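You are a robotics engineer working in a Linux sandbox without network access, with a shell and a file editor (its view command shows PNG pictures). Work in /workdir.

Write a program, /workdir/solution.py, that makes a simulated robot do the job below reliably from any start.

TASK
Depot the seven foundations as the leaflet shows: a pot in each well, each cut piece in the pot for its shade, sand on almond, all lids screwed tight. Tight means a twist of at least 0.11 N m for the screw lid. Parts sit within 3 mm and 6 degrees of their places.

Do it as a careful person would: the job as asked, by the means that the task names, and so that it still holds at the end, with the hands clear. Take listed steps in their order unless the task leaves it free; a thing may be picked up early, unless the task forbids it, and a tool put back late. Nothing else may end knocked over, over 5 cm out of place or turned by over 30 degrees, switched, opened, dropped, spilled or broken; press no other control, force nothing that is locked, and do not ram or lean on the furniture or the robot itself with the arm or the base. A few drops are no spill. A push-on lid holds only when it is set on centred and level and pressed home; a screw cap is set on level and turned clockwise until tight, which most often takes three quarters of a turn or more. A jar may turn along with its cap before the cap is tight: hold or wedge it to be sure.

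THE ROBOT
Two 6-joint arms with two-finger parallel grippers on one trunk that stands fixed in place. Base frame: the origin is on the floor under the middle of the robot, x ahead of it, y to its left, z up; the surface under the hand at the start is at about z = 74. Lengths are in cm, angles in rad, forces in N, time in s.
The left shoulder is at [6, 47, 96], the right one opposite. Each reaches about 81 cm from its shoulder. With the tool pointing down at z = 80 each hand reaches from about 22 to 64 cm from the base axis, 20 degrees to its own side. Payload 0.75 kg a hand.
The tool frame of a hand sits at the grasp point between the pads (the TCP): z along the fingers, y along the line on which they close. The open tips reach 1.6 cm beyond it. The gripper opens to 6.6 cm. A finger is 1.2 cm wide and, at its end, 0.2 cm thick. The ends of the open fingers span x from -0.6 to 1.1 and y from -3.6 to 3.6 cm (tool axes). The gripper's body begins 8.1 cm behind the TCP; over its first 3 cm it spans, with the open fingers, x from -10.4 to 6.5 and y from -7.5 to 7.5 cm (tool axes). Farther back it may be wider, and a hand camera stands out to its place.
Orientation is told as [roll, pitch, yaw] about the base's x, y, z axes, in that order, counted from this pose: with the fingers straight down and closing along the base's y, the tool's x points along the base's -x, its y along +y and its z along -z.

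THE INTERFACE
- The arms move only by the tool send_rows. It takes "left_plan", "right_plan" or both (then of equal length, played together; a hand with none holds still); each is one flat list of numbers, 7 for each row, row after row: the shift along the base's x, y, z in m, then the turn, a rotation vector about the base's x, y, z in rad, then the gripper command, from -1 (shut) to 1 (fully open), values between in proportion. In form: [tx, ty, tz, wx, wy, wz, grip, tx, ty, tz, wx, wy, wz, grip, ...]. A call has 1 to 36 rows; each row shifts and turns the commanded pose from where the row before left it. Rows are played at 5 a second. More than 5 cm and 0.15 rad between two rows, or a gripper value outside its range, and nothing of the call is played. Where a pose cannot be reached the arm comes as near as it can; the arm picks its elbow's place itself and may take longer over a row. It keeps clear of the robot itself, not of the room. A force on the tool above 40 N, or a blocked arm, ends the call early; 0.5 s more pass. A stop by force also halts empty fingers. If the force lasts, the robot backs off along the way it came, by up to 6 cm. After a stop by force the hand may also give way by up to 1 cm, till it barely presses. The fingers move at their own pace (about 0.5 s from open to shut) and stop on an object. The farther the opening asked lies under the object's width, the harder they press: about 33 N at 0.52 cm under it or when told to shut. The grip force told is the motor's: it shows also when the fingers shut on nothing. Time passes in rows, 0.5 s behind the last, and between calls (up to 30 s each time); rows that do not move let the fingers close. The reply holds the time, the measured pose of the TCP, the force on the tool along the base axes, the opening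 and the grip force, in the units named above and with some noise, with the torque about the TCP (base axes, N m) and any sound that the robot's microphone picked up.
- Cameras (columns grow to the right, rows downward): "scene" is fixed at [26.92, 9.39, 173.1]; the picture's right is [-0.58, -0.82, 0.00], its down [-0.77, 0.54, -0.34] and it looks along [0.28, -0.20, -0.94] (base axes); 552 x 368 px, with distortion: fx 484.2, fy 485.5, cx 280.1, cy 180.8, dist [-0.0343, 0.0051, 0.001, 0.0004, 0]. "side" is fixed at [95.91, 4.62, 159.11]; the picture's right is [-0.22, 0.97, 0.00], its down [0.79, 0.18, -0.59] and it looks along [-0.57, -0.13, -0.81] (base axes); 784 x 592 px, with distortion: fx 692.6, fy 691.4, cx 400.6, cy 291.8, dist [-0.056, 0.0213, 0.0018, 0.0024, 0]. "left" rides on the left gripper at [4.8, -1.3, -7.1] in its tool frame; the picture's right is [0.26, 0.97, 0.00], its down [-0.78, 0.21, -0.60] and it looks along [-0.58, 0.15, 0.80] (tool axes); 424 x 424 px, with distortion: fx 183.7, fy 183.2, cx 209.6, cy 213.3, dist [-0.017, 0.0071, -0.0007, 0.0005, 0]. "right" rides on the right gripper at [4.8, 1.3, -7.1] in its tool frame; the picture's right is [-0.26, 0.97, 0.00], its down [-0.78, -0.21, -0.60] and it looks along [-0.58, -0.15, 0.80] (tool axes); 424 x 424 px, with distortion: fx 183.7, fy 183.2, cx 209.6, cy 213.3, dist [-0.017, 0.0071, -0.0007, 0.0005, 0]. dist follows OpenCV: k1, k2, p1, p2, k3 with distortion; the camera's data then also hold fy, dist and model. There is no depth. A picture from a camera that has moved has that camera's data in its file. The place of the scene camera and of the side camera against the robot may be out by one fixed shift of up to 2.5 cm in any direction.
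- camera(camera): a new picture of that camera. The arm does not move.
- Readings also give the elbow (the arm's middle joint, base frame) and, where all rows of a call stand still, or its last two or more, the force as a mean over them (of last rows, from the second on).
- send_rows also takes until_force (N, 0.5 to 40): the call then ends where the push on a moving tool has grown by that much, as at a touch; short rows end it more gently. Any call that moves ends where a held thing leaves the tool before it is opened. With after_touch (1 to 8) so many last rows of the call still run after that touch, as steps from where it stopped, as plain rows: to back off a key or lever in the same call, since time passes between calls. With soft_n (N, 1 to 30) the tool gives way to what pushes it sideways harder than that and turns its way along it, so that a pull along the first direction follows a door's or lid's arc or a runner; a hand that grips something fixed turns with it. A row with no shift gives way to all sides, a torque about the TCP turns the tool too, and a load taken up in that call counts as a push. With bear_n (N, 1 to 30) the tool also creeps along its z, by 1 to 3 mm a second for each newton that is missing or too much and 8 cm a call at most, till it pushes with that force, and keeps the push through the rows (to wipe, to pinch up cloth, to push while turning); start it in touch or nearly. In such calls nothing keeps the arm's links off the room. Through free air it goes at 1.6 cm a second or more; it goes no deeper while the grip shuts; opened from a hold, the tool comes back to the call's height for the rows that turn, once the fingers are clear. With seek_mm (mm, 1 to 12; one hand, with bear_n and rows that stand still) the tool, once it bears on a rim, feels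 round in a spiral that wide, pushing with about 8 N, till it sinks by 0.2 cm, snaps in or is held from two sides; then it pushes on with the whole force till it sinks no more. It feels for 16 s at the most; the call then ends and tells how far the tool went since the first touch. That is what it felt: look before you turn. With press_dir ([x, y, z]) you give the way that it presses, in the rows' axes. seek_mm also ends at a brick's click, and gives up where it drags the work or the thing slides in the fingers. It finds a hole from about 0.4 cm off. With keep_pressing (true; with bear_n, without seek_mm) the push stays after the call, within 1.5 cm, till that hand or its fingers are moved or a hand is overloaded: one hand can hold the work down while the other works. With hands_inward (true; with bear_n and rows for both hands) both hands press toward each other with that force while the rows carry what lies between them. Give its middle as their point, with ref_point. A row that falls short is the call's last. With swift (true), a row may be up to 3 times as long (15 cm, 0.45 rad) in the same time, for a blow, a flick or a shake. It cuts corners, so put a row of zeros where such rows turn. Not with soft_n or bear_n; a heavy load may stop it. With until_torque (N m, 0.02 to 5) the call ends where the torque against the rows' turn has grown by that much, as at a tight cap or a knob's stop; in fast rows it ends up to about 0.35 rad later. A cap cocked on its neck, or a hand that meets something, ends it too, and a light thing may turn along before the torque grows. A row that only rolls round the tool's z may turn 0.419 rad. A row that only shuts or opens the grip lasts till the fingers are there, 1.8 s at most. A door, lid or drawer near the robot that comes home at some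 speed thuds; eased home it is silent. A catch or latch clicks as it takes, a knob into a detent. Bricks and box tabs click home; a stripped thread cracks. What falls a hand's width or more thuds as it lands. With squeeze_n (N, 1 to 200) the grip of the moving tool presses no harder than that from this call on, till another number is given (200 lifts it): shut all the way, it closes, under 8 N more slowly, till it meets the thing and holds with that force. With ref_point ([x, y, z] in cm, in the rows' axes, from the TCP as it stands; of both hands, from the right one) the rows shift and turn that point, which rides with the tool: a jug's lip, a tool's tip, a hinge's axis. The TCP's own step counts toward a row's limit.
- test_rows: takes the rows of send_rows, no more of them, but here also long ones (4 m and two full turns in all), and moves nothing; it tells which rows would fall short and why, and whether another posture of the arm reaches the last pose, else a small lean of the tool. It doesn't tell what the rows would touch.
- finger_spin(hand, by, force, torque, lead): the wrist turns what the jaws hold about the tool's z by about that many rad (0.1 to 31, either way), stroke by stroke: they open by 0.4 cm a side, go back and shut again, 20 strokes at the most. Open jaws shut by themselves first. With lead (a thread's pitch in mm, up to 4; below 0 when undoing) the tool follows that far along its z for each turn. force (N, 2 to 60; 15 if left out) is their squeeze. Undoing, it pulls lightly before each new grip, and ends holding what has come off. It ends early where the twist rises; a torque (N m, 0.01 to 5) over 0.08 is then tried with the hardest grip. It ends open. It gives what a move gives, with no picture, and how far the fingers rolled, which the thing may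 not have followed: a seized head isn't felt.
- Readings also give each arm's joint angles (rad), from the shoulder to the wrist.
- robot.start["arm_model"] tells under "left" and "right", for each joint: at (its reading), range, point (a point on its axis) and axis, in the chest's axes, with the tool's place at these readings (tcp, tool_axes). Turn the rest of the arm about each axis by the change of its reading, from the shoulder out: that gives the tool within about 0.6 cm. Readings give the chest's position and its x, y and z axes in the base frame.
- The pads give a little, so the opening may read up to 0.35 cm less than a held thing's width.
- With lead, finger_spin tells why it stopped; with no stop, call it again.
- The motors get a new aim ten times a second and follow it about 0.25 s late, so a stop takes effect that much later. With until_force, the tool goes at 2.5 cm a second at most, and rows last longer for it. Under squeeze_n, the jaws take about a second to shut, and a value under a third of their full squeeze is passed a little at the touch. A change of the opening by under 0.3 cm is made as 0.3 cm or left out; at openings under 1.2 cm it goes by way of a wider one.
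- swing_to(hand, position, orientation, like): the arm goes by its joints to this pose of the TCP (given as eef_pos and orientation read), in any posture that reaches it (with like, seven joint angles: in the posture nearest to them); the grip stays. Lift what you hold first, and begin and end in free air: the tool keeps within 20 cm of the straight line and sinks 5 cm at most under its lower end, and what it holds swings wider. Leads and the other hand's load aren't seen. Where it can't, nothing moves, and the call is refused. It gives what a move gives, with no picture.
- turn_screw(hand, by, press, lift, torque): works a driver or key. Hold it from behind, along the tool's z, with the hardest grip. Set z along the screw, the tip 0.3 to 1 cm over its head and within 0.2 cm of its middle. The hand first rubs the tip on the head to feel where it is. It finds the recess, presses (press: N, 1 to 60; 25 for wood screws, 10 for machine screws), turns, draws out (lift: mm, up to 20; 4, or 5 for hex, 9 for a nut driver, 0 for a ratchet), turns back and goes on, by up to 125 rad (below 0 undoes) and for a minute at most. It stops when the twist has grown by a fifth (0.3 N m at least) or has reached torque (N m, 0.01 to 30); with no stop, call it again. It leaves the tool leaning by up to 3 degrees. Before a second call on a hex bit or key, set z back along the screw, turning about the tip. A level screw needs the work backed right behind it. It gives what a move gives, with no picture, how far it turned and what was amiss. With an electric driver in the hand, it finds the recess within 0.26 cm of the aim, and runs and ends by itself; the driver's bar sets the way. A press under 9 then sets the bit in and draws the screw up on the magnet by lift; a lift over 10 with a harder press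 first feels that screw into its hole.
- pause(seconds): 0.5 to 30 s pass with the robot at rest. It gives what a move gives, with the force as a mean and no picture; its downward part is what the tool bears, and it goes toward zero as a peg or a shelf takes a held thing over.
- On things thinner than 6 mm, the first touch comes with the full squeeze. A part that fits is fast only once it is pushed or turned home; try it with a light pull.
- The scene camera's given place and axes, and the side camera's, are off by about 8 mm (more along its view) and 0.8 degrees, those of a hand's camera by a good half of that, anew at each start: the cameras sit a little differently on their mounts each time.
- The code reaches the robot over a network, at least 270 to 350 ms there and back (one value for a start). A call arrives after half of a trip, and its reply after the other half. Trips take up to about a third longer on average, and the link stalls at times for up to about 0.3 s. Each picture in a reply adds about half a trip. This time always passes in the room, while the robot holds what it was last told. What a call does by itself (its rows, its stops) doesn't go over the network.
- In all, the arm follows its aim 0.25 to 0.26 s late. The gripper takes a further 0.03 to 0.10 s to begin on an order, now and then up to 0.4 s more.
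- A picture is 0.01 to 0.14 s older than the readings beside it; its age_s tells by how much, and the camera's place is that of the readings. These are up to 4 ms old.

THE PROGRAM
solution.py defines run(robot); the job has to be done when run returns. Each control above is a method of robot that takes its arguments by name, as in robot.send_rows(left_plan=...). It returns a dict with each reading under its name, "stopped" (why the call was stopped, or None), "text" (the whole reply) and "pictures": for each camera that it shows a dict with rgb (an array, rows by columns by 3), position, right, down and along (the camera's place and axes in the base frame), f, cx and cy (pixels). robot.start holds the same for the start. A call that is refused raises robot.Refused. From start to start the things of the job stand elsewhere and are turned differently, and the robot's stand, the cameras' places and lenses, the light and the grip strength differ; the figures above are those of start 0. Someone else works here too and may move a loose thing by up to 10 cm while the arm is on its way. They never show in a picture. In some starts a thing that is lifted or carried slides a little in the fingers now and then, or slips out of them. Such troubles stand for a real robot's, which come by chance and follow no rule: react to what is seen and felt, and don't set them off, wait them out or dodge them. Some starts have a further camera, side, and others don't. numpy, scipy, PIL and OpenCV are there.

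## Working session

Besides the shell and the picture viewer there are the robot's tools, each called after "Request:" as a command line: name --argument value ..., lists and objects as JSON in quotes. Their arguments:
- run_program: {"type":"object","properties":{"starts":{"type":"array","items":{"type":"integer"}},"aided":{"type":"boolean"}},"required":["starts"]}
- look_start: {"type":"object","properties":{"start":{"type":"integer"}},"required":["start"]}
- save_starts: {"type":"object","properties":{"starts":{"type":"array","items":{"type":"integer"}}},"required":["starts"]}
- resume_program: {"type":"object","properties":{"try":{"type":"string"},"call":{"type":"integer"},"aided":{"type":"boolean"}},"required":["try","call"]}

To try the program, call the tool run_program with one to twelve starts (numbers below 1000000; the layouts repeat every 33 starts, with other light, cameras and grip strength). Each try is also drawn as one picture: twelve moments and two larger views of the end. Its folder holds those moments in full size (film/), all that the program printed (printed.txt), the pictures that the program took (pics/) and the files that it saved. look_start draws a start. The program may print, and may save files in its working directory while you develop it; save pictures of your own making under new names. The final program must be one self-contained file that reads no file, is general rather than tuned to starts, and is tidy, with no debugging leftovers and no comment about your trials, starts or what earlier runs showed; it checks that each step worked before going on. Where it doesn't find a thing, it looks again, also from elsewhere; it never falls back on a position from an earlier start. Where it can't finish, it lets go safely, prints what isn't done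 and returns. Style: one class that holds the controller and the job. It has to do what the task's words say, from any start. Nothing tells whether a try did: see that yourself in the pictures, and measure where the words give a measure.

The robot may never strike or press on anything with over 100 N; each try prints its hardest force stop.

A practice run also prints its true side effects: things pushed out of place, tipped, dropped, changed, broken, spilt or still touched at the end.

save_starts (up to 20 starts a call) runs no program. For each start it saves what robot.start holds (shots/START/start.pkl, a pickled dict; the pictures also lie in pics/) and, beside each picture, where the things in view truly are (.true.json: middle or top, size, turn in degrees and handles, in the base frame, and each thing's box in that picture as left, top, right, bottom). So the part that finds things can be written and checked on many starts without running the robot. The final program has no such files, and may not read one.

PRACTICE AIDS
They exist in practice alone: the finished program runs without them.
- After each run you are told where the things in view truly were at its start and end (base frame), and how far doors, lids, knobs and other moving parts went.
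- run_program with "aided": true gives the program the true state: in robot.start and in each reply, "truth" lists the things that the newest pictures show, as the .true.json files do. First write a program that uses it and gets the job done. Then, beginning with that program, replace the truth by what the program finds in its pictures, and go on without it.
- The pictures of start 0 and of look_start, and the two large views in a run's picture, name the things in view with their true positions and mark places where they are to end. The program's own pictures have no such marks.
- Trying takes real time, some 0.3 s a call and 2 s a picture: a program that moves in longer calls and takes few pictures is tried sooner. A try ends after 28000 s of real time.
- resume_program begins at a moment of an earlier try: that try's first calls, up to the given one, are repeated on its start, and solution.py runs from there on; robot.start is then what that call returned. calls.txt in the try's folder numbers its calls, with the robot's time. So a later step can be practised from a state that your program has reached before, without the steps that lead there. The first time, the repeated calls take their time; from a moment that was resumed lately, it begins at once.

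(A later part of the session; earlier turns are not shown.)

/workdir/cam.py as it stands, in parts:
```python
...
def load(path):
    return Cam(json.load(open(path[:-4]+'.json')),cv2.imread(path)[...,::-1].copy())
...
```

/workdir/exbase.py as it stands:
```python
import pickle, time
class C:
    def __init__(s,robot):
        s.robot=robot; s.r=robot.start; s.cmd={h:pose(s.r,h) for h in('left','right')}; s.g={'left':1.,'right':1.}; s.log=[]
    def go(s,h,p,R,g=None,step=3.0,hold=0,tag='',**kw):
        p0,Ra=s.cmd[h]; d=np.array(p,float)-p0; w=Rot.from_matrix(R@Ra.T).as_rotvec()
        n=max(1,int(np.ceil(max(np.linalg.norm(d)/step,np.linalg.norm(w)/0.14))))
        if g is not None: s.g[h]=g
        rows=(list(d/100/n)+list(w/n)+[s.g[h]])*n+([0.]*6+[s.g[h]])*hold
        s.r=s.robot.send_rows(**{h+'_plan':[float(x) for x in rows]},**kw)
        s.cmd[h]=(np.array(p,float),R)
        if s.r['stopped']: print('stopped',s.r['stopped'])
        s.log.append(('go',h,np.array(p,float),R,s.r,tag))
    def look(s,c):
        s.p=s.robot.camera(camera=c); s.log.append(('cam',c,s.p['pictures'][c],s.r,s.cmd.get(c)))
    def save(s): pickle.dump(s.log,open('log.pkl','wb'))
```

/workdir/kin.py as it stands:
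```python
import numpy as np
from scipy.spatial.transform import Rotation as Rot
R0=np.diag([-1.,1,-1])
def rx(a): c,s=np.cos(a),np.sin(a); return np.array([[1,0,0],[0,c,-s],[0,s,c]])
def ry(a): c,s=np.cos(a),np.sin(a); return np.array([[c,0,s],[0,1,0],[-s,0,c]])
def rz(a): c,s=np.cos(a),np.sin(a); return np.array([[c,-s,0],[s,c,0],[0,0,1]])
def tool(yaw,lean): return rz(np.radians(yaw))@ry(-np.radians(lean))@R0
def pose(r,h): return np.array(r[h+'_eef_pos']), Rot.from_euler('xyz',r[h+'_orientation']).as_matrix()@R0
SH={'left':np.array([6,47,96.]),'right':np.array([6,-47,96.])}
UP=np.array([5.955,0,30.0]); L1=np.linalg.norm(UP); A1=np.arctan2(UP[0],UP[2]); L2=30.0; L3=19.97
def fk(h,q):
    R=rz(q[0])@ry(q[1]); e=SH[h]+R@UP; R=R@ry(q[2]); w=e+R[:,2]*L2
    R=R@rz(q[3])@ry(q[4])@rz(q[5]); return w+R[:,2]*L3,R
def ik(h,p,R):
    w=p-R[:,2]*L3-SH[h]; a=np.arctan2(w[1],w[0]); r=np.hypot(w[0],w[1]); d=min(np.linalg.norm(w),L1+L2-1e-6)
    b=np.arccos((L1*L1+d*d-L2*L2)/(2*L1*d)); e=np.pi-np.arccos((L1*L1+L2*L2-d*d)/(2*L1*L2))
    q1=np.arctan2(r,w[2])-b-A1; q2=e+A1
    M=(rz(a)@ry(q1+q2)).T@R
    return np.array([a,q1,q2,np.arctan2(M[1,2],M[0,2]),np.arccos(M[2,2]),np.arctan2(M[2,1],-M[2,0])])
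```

```bash
cd /workdir; head -16 $(ls -d runs/*_start14 | tail -1)/printed.txt
```

```text
back [-60. -60. -60. -60. -60. -60.] [-59.8 -40.3 -31.6 -58.4 -68.1 -54.9] [ -0.2 -19.7 -28.4  -1.6   8.1  -5.1] [1.9, -2.1, -3.4] [0.18, 0.11, 0.02]
fwd [0. 0. 0. 0. 0. 0.] [  3.4 -22.2  25.8  -7.7 -25.9  -3.5] [ -3.4  22.2 -25.8   7.7  25.9   3.5] [1.3, -0.9, 2.0] [-0.19, -0.07, -0.02]
small [1.5 1.5 1.5 1.5 1.5 1.5] [  3.1 -20.8  30.1  -3.3 -22.   -0.1] [ -1.6  22.3 -28.6   4.8  23.5   1.6] [0.9, -1.3, 2.2] [-0.06, 0.04, 0.01]
small [3. 3. 3. 3. 3. 3.] [  3.4 -12.8  29.8  -1.2 -13.5   1.5] [ -0.4  15.8 -26.8   4.2  16.5   1.5] [-5.6, 4.6, -0.5] [-0.1, -0.14, -0.01]
small [4.5 4.5 4.5 4.5 4.5 4.5] [  4.1 -13.9  34.4  -2.1 -15.1   3. ] [  0.4  18.4 -29.9   6.6  19.6   1.5] [-4.8, 5.4, 0.8] [-0.23, -0.1, 0.0]
small [6. 6. 6. 6. 6. 6.] [  6.3 -11.   30.   -2.6 -11.1   4.5] [ -0.3  17.  -24.    8.6  17.1   1.5] [0.7, -1.6, 2.2] [0.09, 0.16, 0.04]
small [7.5 7.5 7.5 7.5 7.5 7.5] [  6.2  -9.8  36.1   1.5 -12.2   3.2] [  1.3  17.3 -28.6   6.   19.7   4.3] [-2.7, 2.6, -0.5] [-0.13, -0.02, 0.02]
small [9. 9. 9. 9. 9. 9.] [  7.8  -8.9  34.3   2.6 -10.3   5.6] [  1.2  17.9 -25.3   6.4  19.3   3.4] [-2.6, 2.5, 1.1] [-0.02, 0.04, 0.02]
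small [10.5 10.5 10.5 10.5 10.5 10.5] [ 9.  -5.  34.3  5.4 -4.9  6.5] [  1.5  15.5 -23.8   5.1  15.4   4. ] [-5.4, 5.6, 0.3] [-0.21, -0.06, -0.02]
small [12. 12. 12. 12. 12. 12.] [12.2 -3.3 37.1  6.  -7.6  8. ] [ -0.2  15.3 -25.1   6.   19.6   4. ] [2.4, -3.3, 2.4] [0.09, 0.17, 0.03]
small [13.5 13.5 13.5 13.5 13.5 13.5] [12.  -1.9 40.7  9.6 -2.7  9.1] [  1.5  15.4 -27.2   3.9  16.2   4.4] [-5.4, 6.1, 1.3] [-0.21, -0.03, 0.0]
small [15. 15. 15. 15. 15. 15.] [13.6 -0.8 38.3  9.5 -1.5  9.9] [  1.4  15.8 -23.3   5.5  16.5   5.1] [2.2, -2.3, 2.4] [0.11, 0.18, 0.01]
small [16.5 16.5 16.5 16.5 16.5 16.5] [14.8  1.4 39.  11.9  0.7 19.9] [  1.7  15.1 -22.5   4.6  15.8  -3.4] [-3.7, 3.7, 1.2] [-0.17, -0.07, 0.01]
small [18. 18. 18. 18. 18. 18.] [17.4  2.1 38.8 11.8 -0.2 22.4] [  0.6  15.9 -20.8   6.2  18.2  -4.4] [2.2, -2.7, 2.5] [0.03, 0.13, 0.08]
Traceback (most recent call last):
```

```bash
cd /workdir; cat >> kin.py <<'E'
def jac(h,q):
    p,R=fk(h,q); J=np.zeros((6,6))
    for j in range(6):
        d=np.zeros(6); d[j]=1e-6; p2,R2=fk(h,q+d); J[:3,j]=(p2-p)/1e-6; J[3:,j]=Rot.from_matrix(R2@R.T).as_rotvec()/1e-6
    return J
E
python3 - <<'E'
import pickle
from kin import *
np.set_printoptions(precision=2,suppress=True,linewidth=200)
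for s in (14,):
  L=pickle.load(open(f'runs/006_start{s}/log.pkl','rb'))
  for e in L:
    if e[0]=='go' and e[5] in('hold','step') and e[1]=='left':
        _,h,p,R,r,tag=e
        q=ik(h,*pose(r,h)); qc=ik(h,np.array(p,float),R)
        tau=jac(h,q).T@np.r_[np.array(r[h+'_ft_force'])/100,r[h+'_moment']]
        print(tag[0],'e',((qc-q)*1000).round(1),'tau',tau)
for s in(0,9,14):
  L=pickle.load(open(f'runs/006_start{s}/log.pkl','rb'))
  for hh in('left','right'):
    E=[];T=[];Q=[]
    for e in L:
      if e[0]=='go' and e[1]==hh:
        _,h,p,R,r,tag=e
        q=ik(h,*pose(r,h)); qc=ik(h,np.array(p,float),R)
        T.append(jac(h,q).T@np.r_[np.array(r[h+'_ft_force'])/100,r[h+'_moment']]); E.append((qc-q)*1000); Q.append(q)
    E=np.array(E);T=np.array(T)
    print(s,hh,[ (np.polyfit(T[:,j],E[:,j],1).round(1).tolist(),round(np.corrcoef(T[:,j],E[:,j])[0,1],2).item()) for j in range(6)])
E
```

```text
h e [-1.7  8.2 -8.5 13.4 -7.  -6.3] tau [-0.31  0.17  1.46 -0.26  1.15 -0.07]
h e [-1.6  8.6 -9.7 12.7 -4.2 -5.9] tau [-0.05  0.09  1.   -0.09  0.81 -0.02]
h e [-1.9  7.5 -8.3 12.7 -4.6 -6.2] tau [-0.41 -0.54  0.6  -0.2   0.75 -0.02]
h e [-1.8  6.  -5.3 12.7 -6.  -6.2] tau [-0.13 -0.28  0.53 -0.11  0.6  -0.04]
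s e [ -1.7  16.  -11.2  14.9   8.3 -10.5] tau [-0.06 -1.76 -1.51 -0.08 -0.37 -0.05]
s e [-0.7 14.4 -9.  13.7 10.8 -6.5] tau [-0.14 -1.13 -1.02 -0.14 -0.4  -0.06]
s e [-2.2 15.8 -8.7 19.8  9.9 -4.8] tau [-0.03 -0.56 -0.77 -0.1  -0.44 -0.06]
s e [ -2.6  15.4  -8.6  16.8   9.6 -12. ] tau [-0.11 -0.84 -0.5  -0.13 -0.14 -0.05]
s e [-1.7 13.5 -5.7 15.7  7.  -6.6] tau [-0.16 -1.04 -0.8  -0.11 -0.28 -0.04]
s e [ -3.9  15.4  -8.8  20.2  11.1 -14.6] tau [-0.14 -1.3  -1.03 -0.1  -0.33 -0.02]
s e [ -2.8  17.4 -11.1  16.6  12.1 -12.2] tau [-0.4  -1.65 -1.4  -0.17 -0.49 -0.05]
s e [-5.3 16.8 -7.8 21.   9.5 -9.6] tau [-0.03 -0.87 -0.8  -0.05 -0.32 -0.03]
s e [ -9.7   6.2 -19.7  10.8   2.1 -14.7] tau [0.64 0.71 2.39 0.2  1.51 0.03]
s e [ -7.8  -3.9 -22.1   8.6  -1.8 -16.5] tau [0.12 1.22 1.13 0.11 0.46 0.09]
s e [-10.7 -13.4 -22.5  16.2   0.9 -15. ] tau [0.01 1.77 0.88 0.04 0.02 0.02]
s e [ -9.7 -13.6 -22.2  16.5  -1.2 -17.2] tau [-0.06  1.46  0.59  0.05 -0.05  0.06]
s e [ -9.3 -15.7 -23.3  13.9   0.3 -18.6] tau [-0.31  1.73  0.82 -0.03  0.04  0.05]
s e [ -8.6 -16.8 -19.3  13.3  -1.7 -15.2] tau [ 0.28  1.75  0.8   0.14 -0.01  0.01]
s e [ -9.3 -19.3 -16.8  12.1  -5.6 -19.4] tau [ 0.19  2.18  0.68  0.03 -0.25 -0.  ]
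s e [ -9.  -14.  -23.3  12.3   4.7 -11.4] tau [-0.15  1.96  0.75 -0.06 -0.08  0.02]
s e [ -7.3 -14.7 -24.7   8.7   2.7 -12.7] tau [-0.08  1.83  0.79  0.01 -0.09  0.03]
s e [ -8.6 -16.8 -18.7  12.   -2.2 -17.9] tau [-0.26  2.06  0.83 -0.04 -0.06  0.04]
s e [ -7.4 -17.  -22.7   9.7   2.3 -11.3] tau [0.41 1.57 0.86 0.22 0.16 0.03]
s e [ -6.6 -17.6 -24.1   9.6   3.  -14.4] tau [-0.24  1.98  0.98  0.    0.09  0.03]
s e [ -8.5 -21.3 -18.7  14.6  -1.9 -12.3] tau [0.55 1.47 0.66 0.28 0.01 0.07]
s e [ -8.1 -19.8 -18.1  11.7  -2.3 -13.7] tau [0.23 2.15 1.39 0.2  0.36 0.07]
s e [ -7.9 -21.9 -17.6  11.   -0.1 -15.9] tau [-0.27  2.22  1.33 -0.01  0.24  0.03]
s e [ -2.5 -11.4  -6.9  15.3   4.8  -8.1] tau [-0.54  0.16 -1.13 -0.22 -1.05 -0.01]
s e [ 1.1 -1.7 -1.8  8.4  6.4 -2.3] tau [-0.29 -0.45 -1.48 -0.12 -1.08 -0.01]
s e [-2.8  7.9 -4.7 20.7  9.2 -6.9] tau [-0.14 -0.7  -0.19 -0.08  0.   -0.02]
s e [ 0.6 11.2 -6.6 14.7  9.6 -5.8] tau [-0.09 -0.79 -0.33 -0.05 -0.06 -0.02]
s e [-0.9  9.9  1.2 13.7  5.  -5.7] tau [ 0.19 -0.99 -1.   -0.02 -0.47 -0.04]
s e [-0.2 10.8 -4.2 14.4  6.7 -9.1] tau [ 0.04 -0.64 -0.28 -0.09 -0.09 -0.04]
s e [-1.  10.3 -0.3 13.3  4.7 -4.3] tau [-0.01 -1.01 -1.07 -0.03 -0.54  0.  ]
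s e [-1.7 14.5 -4.8 13.   9.1 -9.8] tau [ 0.29 -0.97 -0.72  0.01 -0.27 -0.06]
s e [-3.4 11.2 -2.6 17.8  5.4 -7.3] tau [-0.11 -1.05 -0.89 -0.09 -0.37 -0.05]
s e [ -3.   17.1 -12.6  18.7  11.5 -11.9] tau [-0.53 -1.32 -1.02 -0.22 -0.27 -0.01]
s e [-2.3 14.8 -6.9 16.5  8.2 -7.8] tau [-0.23 -1.22 -1.12 -0.12 -0.46 -0.01]
0 left [([-1.8, -2.9], -0.17), ([-8.8, -0.3], -0.63), ([-3.7, -0.6], -0.55), ([20.2, 16.5], 0.42), ([1.6, -7.5], 0.15), ([-30.9, -12.5], -0.22)]
0 right [([-2.7, 2.8], -0.21), ([-8.6, 2.3], -0.59), ([-4.8, -6.8], -0.6), ([6.0, -6.5], 0.11), ([1.8, 1.8], 0.17), ([-77.0, 6.6], -0.36)]
9 left [([-0.5, -0.9], -0.05), ([-8.5, 0.0], -0.64), ([-3.6, -7.3], -0.69), ([-7.5, 8.6], -0.12), ([0.7, -0.3], 0.09), ([-2.1, -4.5], -0.01)]
9 right [([-1.1, 6.6], -0.1), ([-10.2, 2.7], -0.67), ([-4.4, -11.2], -0.51), ([1.3, -14.6], 0.03), ([2.2, 0.3], 0.17), ([-37.9, 13.8], -0.22)]
14 left [([-0.4, -3.5], -0.03), ([-8.3, 1.1], -0.63), ([-3.7, -9.5], -0.64), ([9.2, 13.9], 0.17), ([1.0, 0.4], 0.11), ([-45.9, -10.4], -0.28)]
14 right [([-1.0, 5.4], -0.09), ([-9.3, 1.4], -0.67), ([-4.1, -5.5], -0.52), ([-3.7, -14.8], -0.07), ([1.6, -2.9], 0.12), ([9.2, 13.0], 0.04)]
```

```bash
cd /workdir; cat > e3.py <<'E'
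def run(robot):
    c=C(robot); h='left'
    c.go('right',[30,-35,100],tool(0,0))
    p=np.array([46,6,88.]); R=tool(0,10); c.go(h,p,R); q0=ik(h,p,R)
    def play(qs,tag):
        rows=[]
        for q in qs:
            p,R=fk(h,q); p0,Ra=c.cmd[h]; rows+=list((p-p0)/100)+list(Rot.from_matrix(R@Ra.T).as_rotvec())+[1.]; c.cmd[h]=(p,R)
        r=robot.send_rows(left_plan=[float(x) for x in rows]); pm,Rm=pose(r,h); qq=ik(h,pm,Rm)
        print(tag,((qs[-1]-qq)*1000).round(1),'mm',((pm-p)*10).round(1),r['left_ft_force'])
    np.set_printoptions(suppress=True,linewidth=200)
    for k in range(4):
        play([q0-0.02,q0-0.04,q0-0.06,q0-0.06,q0-0.04,q0-0.02,q0],'rep')
    for k in range(4):
        play([q0-0.02,q0-0.04,q0-0.06,q0-0.06,q0-0.04,q0-0.025,q0-0.015,q0-0.008,q0-0.003,q0],'slow')
    A=np.array([5,20,10,7,7,7])*1e-3
    for k in range(6):
        q=q0+(k//2)*0.002
        play([q+A*a*np.array([1,1,-1,1,1,1]) for a in(1.5,0,-1.3,0,1.1,0,-.9,0,.7,-.5,0)],'dith')
    for k in range(3): play([q]*10,'hold')
    for k in range(3): play([q],'hold1')
    def cart(ps,tag):
        play([ik(h,p,R) for p in ps],tag)
    for k in range(3):
        cart([p+[0,0,z] for z in(1,2,3,4,4,3,2,1.5,1,.5,0)],'down')
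    for k in range(8): cart([p+[0.07*k,0,0]],'x')
    for k in range(5): cart([p+[0.49,0,-0.1*k]],'z')
E
cat kin.py exbase.py e3.py > solution.py
```

```text
(no output)
```

Request:
run_program --starts '[14]'

```text
start 14: the program ran to its end; ended at 78 s after 38 calls; force stops 0; side effects: none; picture: runs/008_start14/film.png
truly, at the start (base frame, cm): square pot middle [52.8, 30.4, 75.2], turned -110.0 degrees; square pot middle [62.3, 29.1, 75.2], turned 169.0 degrees; square pot middle [43.7, 34.7, 75.2], turned -22.0 degrees; square pot middle [29.3, 21.1, 75.2], turned -105.0 degrees; square pot middle [44.1, 27.5, 75.2], turned -64.0 degrees; square pot middle [35.8, 9.7, 76.0], turned 31.0 degrees; cut cocoa piece middle [57.6, 9.5, 81.6], turned -90.0 degrees; cut chestnut piece middle [57.6, 4.5, 81.5], turned -90.0 degrees; cut amber piece middle [57.6, -0.5, 81.5], turned -90.0 degrees; cut toffee piece middle [57.6, -5.5, 81.5], turned -90.0 degrees; cut honey piece middle [57.6, -10.5, 81.5], turned -90.0 degrees; cut almond piece middle [57.6, -15.5, 81.5], turned -90.0 degrees; cut sand piece middle [57.6, -20.5, 81.5], turned -90.0 degrees; screw lid middle [51.4, -39.6, 74.5], turned 48.0 degrees; screw lid middle [49.3, -31.5, 75.3], turned 26.0 degrees; screw lid middle [43.2, -29.8, 75.3], turned -90.0 degrees
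truly, at the end (base frame, cm): square pot middle [52.8, 30.4, 75.2], turned -110.0 degrees; square pot middle [62.3, 29.1, 75.2], turned 169.0 degrees; square pot middle [43.7, 34.7, 75.2], turned -22.0 degrees; square pot middle [29.3, 21.1, 75.2], turned -105.0 degrees; square pot middle [44.1, 27.5, 75.2], turned -64.0 degrees; square pot middle [35.8, 9.7, 76.0], turned 31.0 degrees; cut cocoa piece middle [57.6, 9.5, 81.6], turned -90.0 degrees; cut chestnut piece middle [57.6, 4.5, 81.5], turned -90.0 degrees; cut amber piece middle [57.6, -0.5, 81.5], turned -90.0 degrees; cut toffee piece middle [57.6, -5.5, 81.5], turned -90.0 degrees; cut honey piece middle [57.6, -10.5, 81.5], turned -90.0 degrees; cut almond piece middle [57.6, -15.5, 81.5], turned -90.0 degrees; cut sand piece middle [57.6, -20.5, 81.5], turned -90.0 degrees; screw lid middle [51.4, -39.6, 74.5], turned 48.0 degrees; screw lid middle [49.3, -31.5, 75.3], turned 26.0 degrees; screw lid middle [43.2, -29.8, 75.3], turned -90.0 degrees
mm [-1.6 -0.9  2.6] [-1.4, 1.5, 2.0]
slow [  1.9  18.2 -23.7   4.1  23.7   1.2] mm [-1.4 -1.5  3.3] [0.7, -1.3, 2.0]
slow [  3.7  13.  -17.3   1.4  17.8   3.8] mm [-1.7 -1.9  2.3] [-0.4, 0.4, 0.1]
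slow [  1.3  17.4 -24.4   3.5  19.8  -0.9] mm [-1.7 -0.4  2.5] [-1.5, 1.3, 1.1]
dith [ -1.1  -0.5 -31.5   1.3  18.3   1.6] mm [-2.8  3.5 -9.9] [-2.0, 3.4, -1.3]
dith [ -1.4   1.9 -30.4   1.4  18.   -1.2] mm [-2.4  3.3 -8.2] [1.7, -0.6, -2.1]
dith [ -2.7  -1.3 -24.    2.9  17.1  -4.1] mm [-1.3  2.8 -8. ] [3.4, -3.6, -0.4]
dith [ -1.4  -3.2 -29.1   1.8  20.1   0.3] mm [ -2.3   3.1 -10.6] [-0.8, 2.3, -2.6]
dith [ -3.8   1.9 -28.5   3.9  17.4  -2.2] mm [-1.6  3.7 -7.7] [2.3, -2.0, 0.6]
dith [ -2.3   2.  -33.7   4.9  19.2  -4.5] mm [-3.   3.7 -9.2] [-1.9, 2.6, -2.2]
hold [ -1.8   2.4 -32.8   3.3  19.3  -3.6] mm [-2.8  3.5 -8.7] [-1.7, 2.2, -0.4]
hold [ -2.1   2.3 -30.9   3.4  17.5  -4.1] mm [-2.6  3.5 -8.2] [-1.1, 2.0, -0.7]
hold [ -1.9   3.4 -31.9   2.4  19.2  -2.7] mm [-2.4  3.4 -7.8] [-0.8, 1.8, -1.0]
hold1 [ -1.8   3.2 -31.1   2.4  18.7  -2.6] mm [-2.4  3.3 -7.7] [-0.8, 1.2, -2.0]
hold1 [ -1.8   3.3 -30.9   2.4  18.4  -2.7] mm [-2.4  3.3 -7.6] [-0.2, 0.2, -0.8]
hold1 [ -1.8   3.4 -30.8   2.5  18.2  -2.7] mm [-2.4  3.3 -7.5] [-1.6, -0.5, 0.0]
down [ -4.4   1.3 -18.7   4.7  13.2  -6.5] mm [-0.3  2.6 -5. ] [5.4, -5.7, 0.6]
down [ -4.8   2.1 -19.1   5.2  13.4  -5.1] mm [-0.2  2.7 -4.7] [5.5, -4.9, 0.8]
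down [ -4.9   5.1 -19.3   6.2  13.3  -8.8] mm [-0.2  2.5 -3.1] [5.6, -5.1, 1.5]
x [ -4.3   3.9 -17.8   4.8  11.3  -7.8] mm [-0.3  2.5 -3.3] [4.9, -4.7, 0.5]
x [ -3.3   6.5 -23.3   4.6  14.1  -6.4] mm [-1.1  2.6 -3.5] [0.2, 1.1, 1.5]
x [ -2.4   8.7 -27.3   4.4  15.8  -5.2] mm [-1.8  2.6 -3.5] [-0.9, 1.7, 0.1]
x [ -1.5  10.5 -30.8   4.2  17.3  -4.1] mm [-2.4  2.6 -3.5] [-3.9, 4.0, -0.2]
x [ -0.6  12.7 -34.9   4.   19.   -2.9] mm [-3.1  2.6 -3.5] [-4.1, 3.0, -0.6]
x [ -0.2  15.2 -38.8   5.3  21.9  -2.7] mm [-3.6  2.4 -3.3] [-6.3, 7.4, -0.1]
x [  0.6  14.3 -35.5   5.1  22.1  -2.2] mm [-3.3  1.5 -2.7] [-8.3, 8.3, -1.7]
x [  1.1  16.4 -38.9   5.   23.5  -1.4] mm [-3.8  1.6 -2.6] [-6.6, 5.5, -1.3]
z [  1.   16.1 -38.4   5.   23.2  -1.6] mm [-3.7  1.6 -2.6] [-6.3, 5.7, -0.8]
z [  0.6  16.6 -36.    5.2  20.4  -2.4] mm [-3.5  1.7 -1.6] [-5.3, 6.3, 0.4]
z [  0.5  16.  -32.1   5.3  17.2  -2.9] mm [-3.3  1.5 -0.8] [-4.0, 4.2, 0.2]
z [  0.2  16.2 -29.5   5.2  14.2  -1.6] mm [-3.1  1.6  0.1] [-3.1, 3.0, 1.0]
z [ -0.2  16.5 -27.6   4.4  14.1  -2. ] mm [-2.5  1.5  0.9] [-2.7, 2.1, 1.4]
```

```bash
cd /workdir; head -18 $(ls -d runs/*_start14 | tail -1)/printed.txt
```

```text
rep [ -0.8  16.6 -19.    5.7  22.3  -0.3] mm [ 0.  -1.2  3.8] [1.2, -1.1, 1.4]
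rep [ -1.2  14.6 -14.7   7.5  14.1   1.5] mm [-0.5 -0.7  3.8] [1.8, -2.1, 1.8]
rep [ -2.3  14.4 -18.9   6.5  14.3   0.3] mm [-0.6  0.6  2.4] [1.8, -1.7, 1.8]
rep [ -3.9  19.5 -20.1  11.3  18.9  -3.2] mm [ 0.  -0.1  4.9] [-0.5, -0.9, 1.2]
slow [  0.4  16.6 -22.5   7.4  20.    0.9] mm [-1.6 -0.9  2.6] [-1.4, 1.5, 2.0]
slow [  1.9  18.2 -23.7   4.1  23.7   1.2] mm [-1.4 -1.5  3.3] [0.7, -1.3, 2.0]
slow [  3.7  13.  -17.3   1.4  17.8   3.8] mm [-1.7 -1.9  2.3] [-0.4, 0.4, 0.1]
slow [  1.3  17.4 -24.4   3.5  19.8  -0.9] mm [-1.7 -0.4  2.5] [-1.5, 1.3, 1.1]
dith [ -1.1  -0.5 -31.5   1.3  18.3   1.6] mm [-2.8  3.5 -9.9] [-2.0, 3.4, -1.3]
dith [ -1.4   1.9 -30.4   1.4  18.   -1.2] mm [-2.4  3.3 -8.2] [1.7, -0.6, -2.1]
dith [ -2.7  -1.3 -24.    2.9  17.1  -4.1] mm [-1.3  2.8 -8. ] [3.4, -3.6, -0.4]
dith [ -1.4  -3.2 -29.1   1.8  20.1   0.3] mm [ -2.3   3.1 -10.6] [-0.8, 2.3, -2.6]
dith [ -3.8   1.9 -28.5   3.9  17.4  -2.2] mm [-1.6  3.7 -7.7] [2.3, -2.0, 0.6]
dith [ -2.3   2.  -33.7   4.9  19.2  -4.5] mm [-3.   3.7 -9.2] [-1.9, 2.6, -2.2]
hold [ -1.8   2.4 -32.8   3.3  19.3  -3.6] mm [-2.8  3.5 -8.7] [-1.7, 2.2, -0.4]
hold [ -2.1   2.3 -30.9   3.4  17.5  -4.1] mm [-2.6  3.5 -8.2] [-1.1, 2.0, -0.7]
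hold [ -1.9   3.4 -31.9   2.4  19.2  -2.7] mm [-2.4  3.4 -7.8] [-0.8, 1.8, -1.0]
hold1 [ -1.8   3.2 -31.1   2.4  18.7  -2.6] mm [-2.4  3.3 -7.7] [-0.8, 1.2, -2.0]
```

```bash
cd /workdir; ls; cat kin.py cam.py edge.py
```

```text
ba.pkl
ba2.pkl
cam.py
e2.py
e3.py
edge.py
exbase.py
fix.py
kin.py
mont.py
mount.pkl
mounts.pkl
pics
rows.pkl
runs
shots
solution.py
start0
summ.py
t1.py
t2.py
t3.py
t4.py
t5.py
t6.py
t7.py
t8.py
t9.py
tr.py
up.py
v
import numpy as np
from scipy.spatial.transform import Rotation as Rot
R0=np.diag([-1.,1,-1])
def rx(a): c,s=np.cos(a),np.sin(a); return np.array([[1,0,0],[0,c,-s],[0,s,c]])
def ry(a): c,s=np.cos(a),np.sin(a); return np.array([[c,0,s],[0,1,0],[-s,0,c]])
def rz(a): c,s=np.cos(a),np.sin(a); return np.array([[c,-s,0],[s,c,0],[0,0,1]])
def tool(yaw,lean): return rz(np.radians(yaw))@ry(-np.radians(lean))@R0
def pose(r,h): return np.array(r[h+'_eef_pos']), Rot.from_euler('xyz',r[h+'_orientation']).as_matrix()@R0
SH={'left':np.array([6,47,96.]),'right':np.array([6,-47,96.])}
UP=np.array([5.955,0,30.0]); L1=np.linalg.norm(UP); A1=np.arctan2(UP[0],UP[2]); L2=30.0; L3=19.97
def fk(h,q):
    R=rz(q[0])@ry(q[1]); e=SH[h]+R@UP; R=R@ry(q[2]); w=e+R[:,2]*L2
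    R=R@rz(q[3])@ry(q[4])@rz(q[5]); return w+R[:,2]*L3,R
def ik(h,p,R):
    w=p-R[:,2]*L3-SH[h]; a=np.arctan2(w[1],w[0]); r=np.hypot(w[0],w[1]); d=min(np.linalg.norm(w),L1+L2-1e-6)
    b=np.arccos((L1*L1+d*d-L2*L2)/(2*L1*d)); e=np.pi-np.arccos((L1*L1+L2*L2-d*d)/(2*L1*L2))
    q1=np.arctan2(r,w[2])-b-A1; q2=e+A1
    M=(rz(a)@ry(q1+q2)).T@R
    return np.array([a,q1,q2,np.arctan2(M[1,2],M[0,2]),np.arccos(M[2,2]),np.arctan2(M[2,1],-M[2,0])])
def jac(h,q):
    p,R=fk(h,q); J=np.zeros((6,6))
    for j in range(6):
        d=np.zeros(6); d[j]=1e-6; p2,R2=fk(h,q+d); J[:3,j]=(p2-p)/1e-6; J[3:,j]=Rot.from_matrix(R2@R.T).as_rotvec()/1e-6
    return J
import numpy as np, cv2, json, pickle
from scipy.spatial.transform import Rotation as Rot
class Cam:
    def __init__(s,d,rgb=None):
        s.p=np.array(d['position'],float); R=np.array([d['right'],d['down'],d['along']],float).T
        u,_,vt=np.linalg.svd(R); s.R=u@vt
        s.f=np.array([d['f'],d['fy']]); s.c=np.array([d['cx'],d['cy']]); s.k=np.array(d['dist'],float)
        s.rgb=d['rgb'] if rgb is None else rgb
    def copy(s):
        import copy; return copy.copy(s)
    def moved(s,x):
        c=s.copy(); c.p=s.p+x[:3]; c.R=Rot.from_rotvec(x[3:6]).as_matrix()@s.R; return c
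    def proj(s,P):
        q=(np.asarray(P,float)-s.p)@s.R; z=np.maximum(q[...,2],1e-3); x=q[...,0]/z; y=q[...,1]/z
        r2=np.minimum(x*x+y*y,4); k1,k2,p1,p2,k3=s.k; a=1+r2*(k1+r2*k2)
        return np.stack([x*a+2*p1*x*y+p2*(r2+2*x*x),y*a+p1*(r2+2*y*y)+2*p2*x*y],-1)*s.f+s.c
    def ray(s,uv):
        d=(np.asarray(uv,float)-s.c)/s.f; x,y=d[...,0].copy(),d[...,1].copy(); k1,k2,p1,p2,k3=s.k
        for _ in range(8):
            r2=x*x+y*y; a=1+r2*(k1+r2*k2)
            x,y=(d[...,0]-2*p1*x*y-p2*(r2+2*x*x))/a,(d[...,1]-p1*(r2+2*y*y)-2*p2*x*y)/a
        return np.stack([x,y,np.ones_like(x)],-1)@s.R.T
    def plane(s,uv,z):
        d=s.ray(uv); return s.p+d*((z-s.p[2])/d[...,2])[...,None]
    def ortho(s,x0,x1,y0,y1,z,res):
        # rows: x descending, cols: y descending
        X,Y=np.meshgrid(np.arange(x1,x0,-res),np.arange(y1,y0,-res),indexing='ij')
        uv=s.proj(np.stack([X,Y,np.full_like(X,z)],-1)).astype(np.float32)
        return cv2.remap(s.rgb,uv[...,0],uv[...,1],cv2.INTER_CUBIC)
def load(path):
    return Cam(json.load(open(path[:-4]+'.json')),cv2.imread(path)[...,::-1].copy())
def save(path,rgb): cv2.imwrite(path,np.ascontiguousarray(rgb[...,::-1]) if rgb.ndim==3 else rgb)
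from cam import *
def samp(img,uv):
    sh=uv.shape[:-1]; m=uv.reshape(-1,2).astype(np.float32); n=len(m); w=1024; pad=(-n)%w
    m=np.concatenate([m,np.zeros((pad,2),np.float32)]).reshape(-1,w,2)
    o=cv2.remap(img,m,None,cv2.INTER_CUBIC,borderMode=cv2.BORDER_REPLICATE)
    return o.reshape((-1,)+img.shape[2:])[:n].reshape(sh+img.shape[2:])
def seg(a,b,d,step=0.4,trim=0.15):
    a,b=np.array(a,float),np.array(b,float); L=np.linalg.norm(b-a); t=(b-a)/L
    s=np.linspace(trim,L-trim,max(2,int(round(L/step))))
    return np.c_[a+s[:,None]*t,np.tile(t,(len(s),1)),np.tile(d,(len(s),1))]
def normals(c,E):
    uv=c.proj(E[:,:3]); t=c.proj(E[:,:3]+0.01*E[:,3:6])-uv; t/=np.linalg.norm(t,axis=1,keepdims=True)+1e-12
    n=np.c_[-t[:,1],t[:,0]]; d=c.proj(E[:,:3]+0.01*E[:,6:9])-uv
    return uv,n*np.where((n*d).sum(1)<0,-1,1)[:,None]
def search(img,uv,n,reach,minc=3.):
    s=np.arange(-reach-1.5,reach+1.51,0.5); t=np.c_[-n[:,1],n[:,0]]
    pr=sum(samp(img,(uv+k*t)[:,None]+s[None,:,None]*n[:,None]) for k in(-1,0,1))/3
    g=(pr[:,4:]-pr[:,:-4])/2; s=s[2:-2]
    k=np.argmax((g*np.exp(-0.5*(s/(1.5*reach))**2))[:,1:-1],1)+1; i=np.arange(len(k))
    a,b,c=g[i,k-1],g[i,k],g[i,k+1]; ok=(b>=a)&(b>=c)&(b>minc)
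    off=s[k]+0.25*(a-c)/np.minimum(a-2*b+c,-1e-6)
    return np.where(ok,off,0),np.where(ok,b,0)
def inside(c,uv,E,m=4):
    h,w=c.rgb.shape[:2]
    return (uv[:,0]>m)&(uv[:,0]<w-1-m)&(uv[:,1]>m)&(uv[:,1]<h-1-m)&((E[:,:3]-c.p)@c.R[:,2]>1)
def draw(c,E,sc=3,col=(255,0,0),im=None):
    if im is None: im=cv2.resize(c.rgb,None,fx=sc,fy=sc,interpolation=cv2.INTER_CUBIC)
    for u in c.proj(E[:,:3]):
        if np.abs(u).max()<3000: cv2.circle(im,tuple(int(round(x)) for x in (u+0.5)*sc-0.5),1,col,-1)
    return im
```

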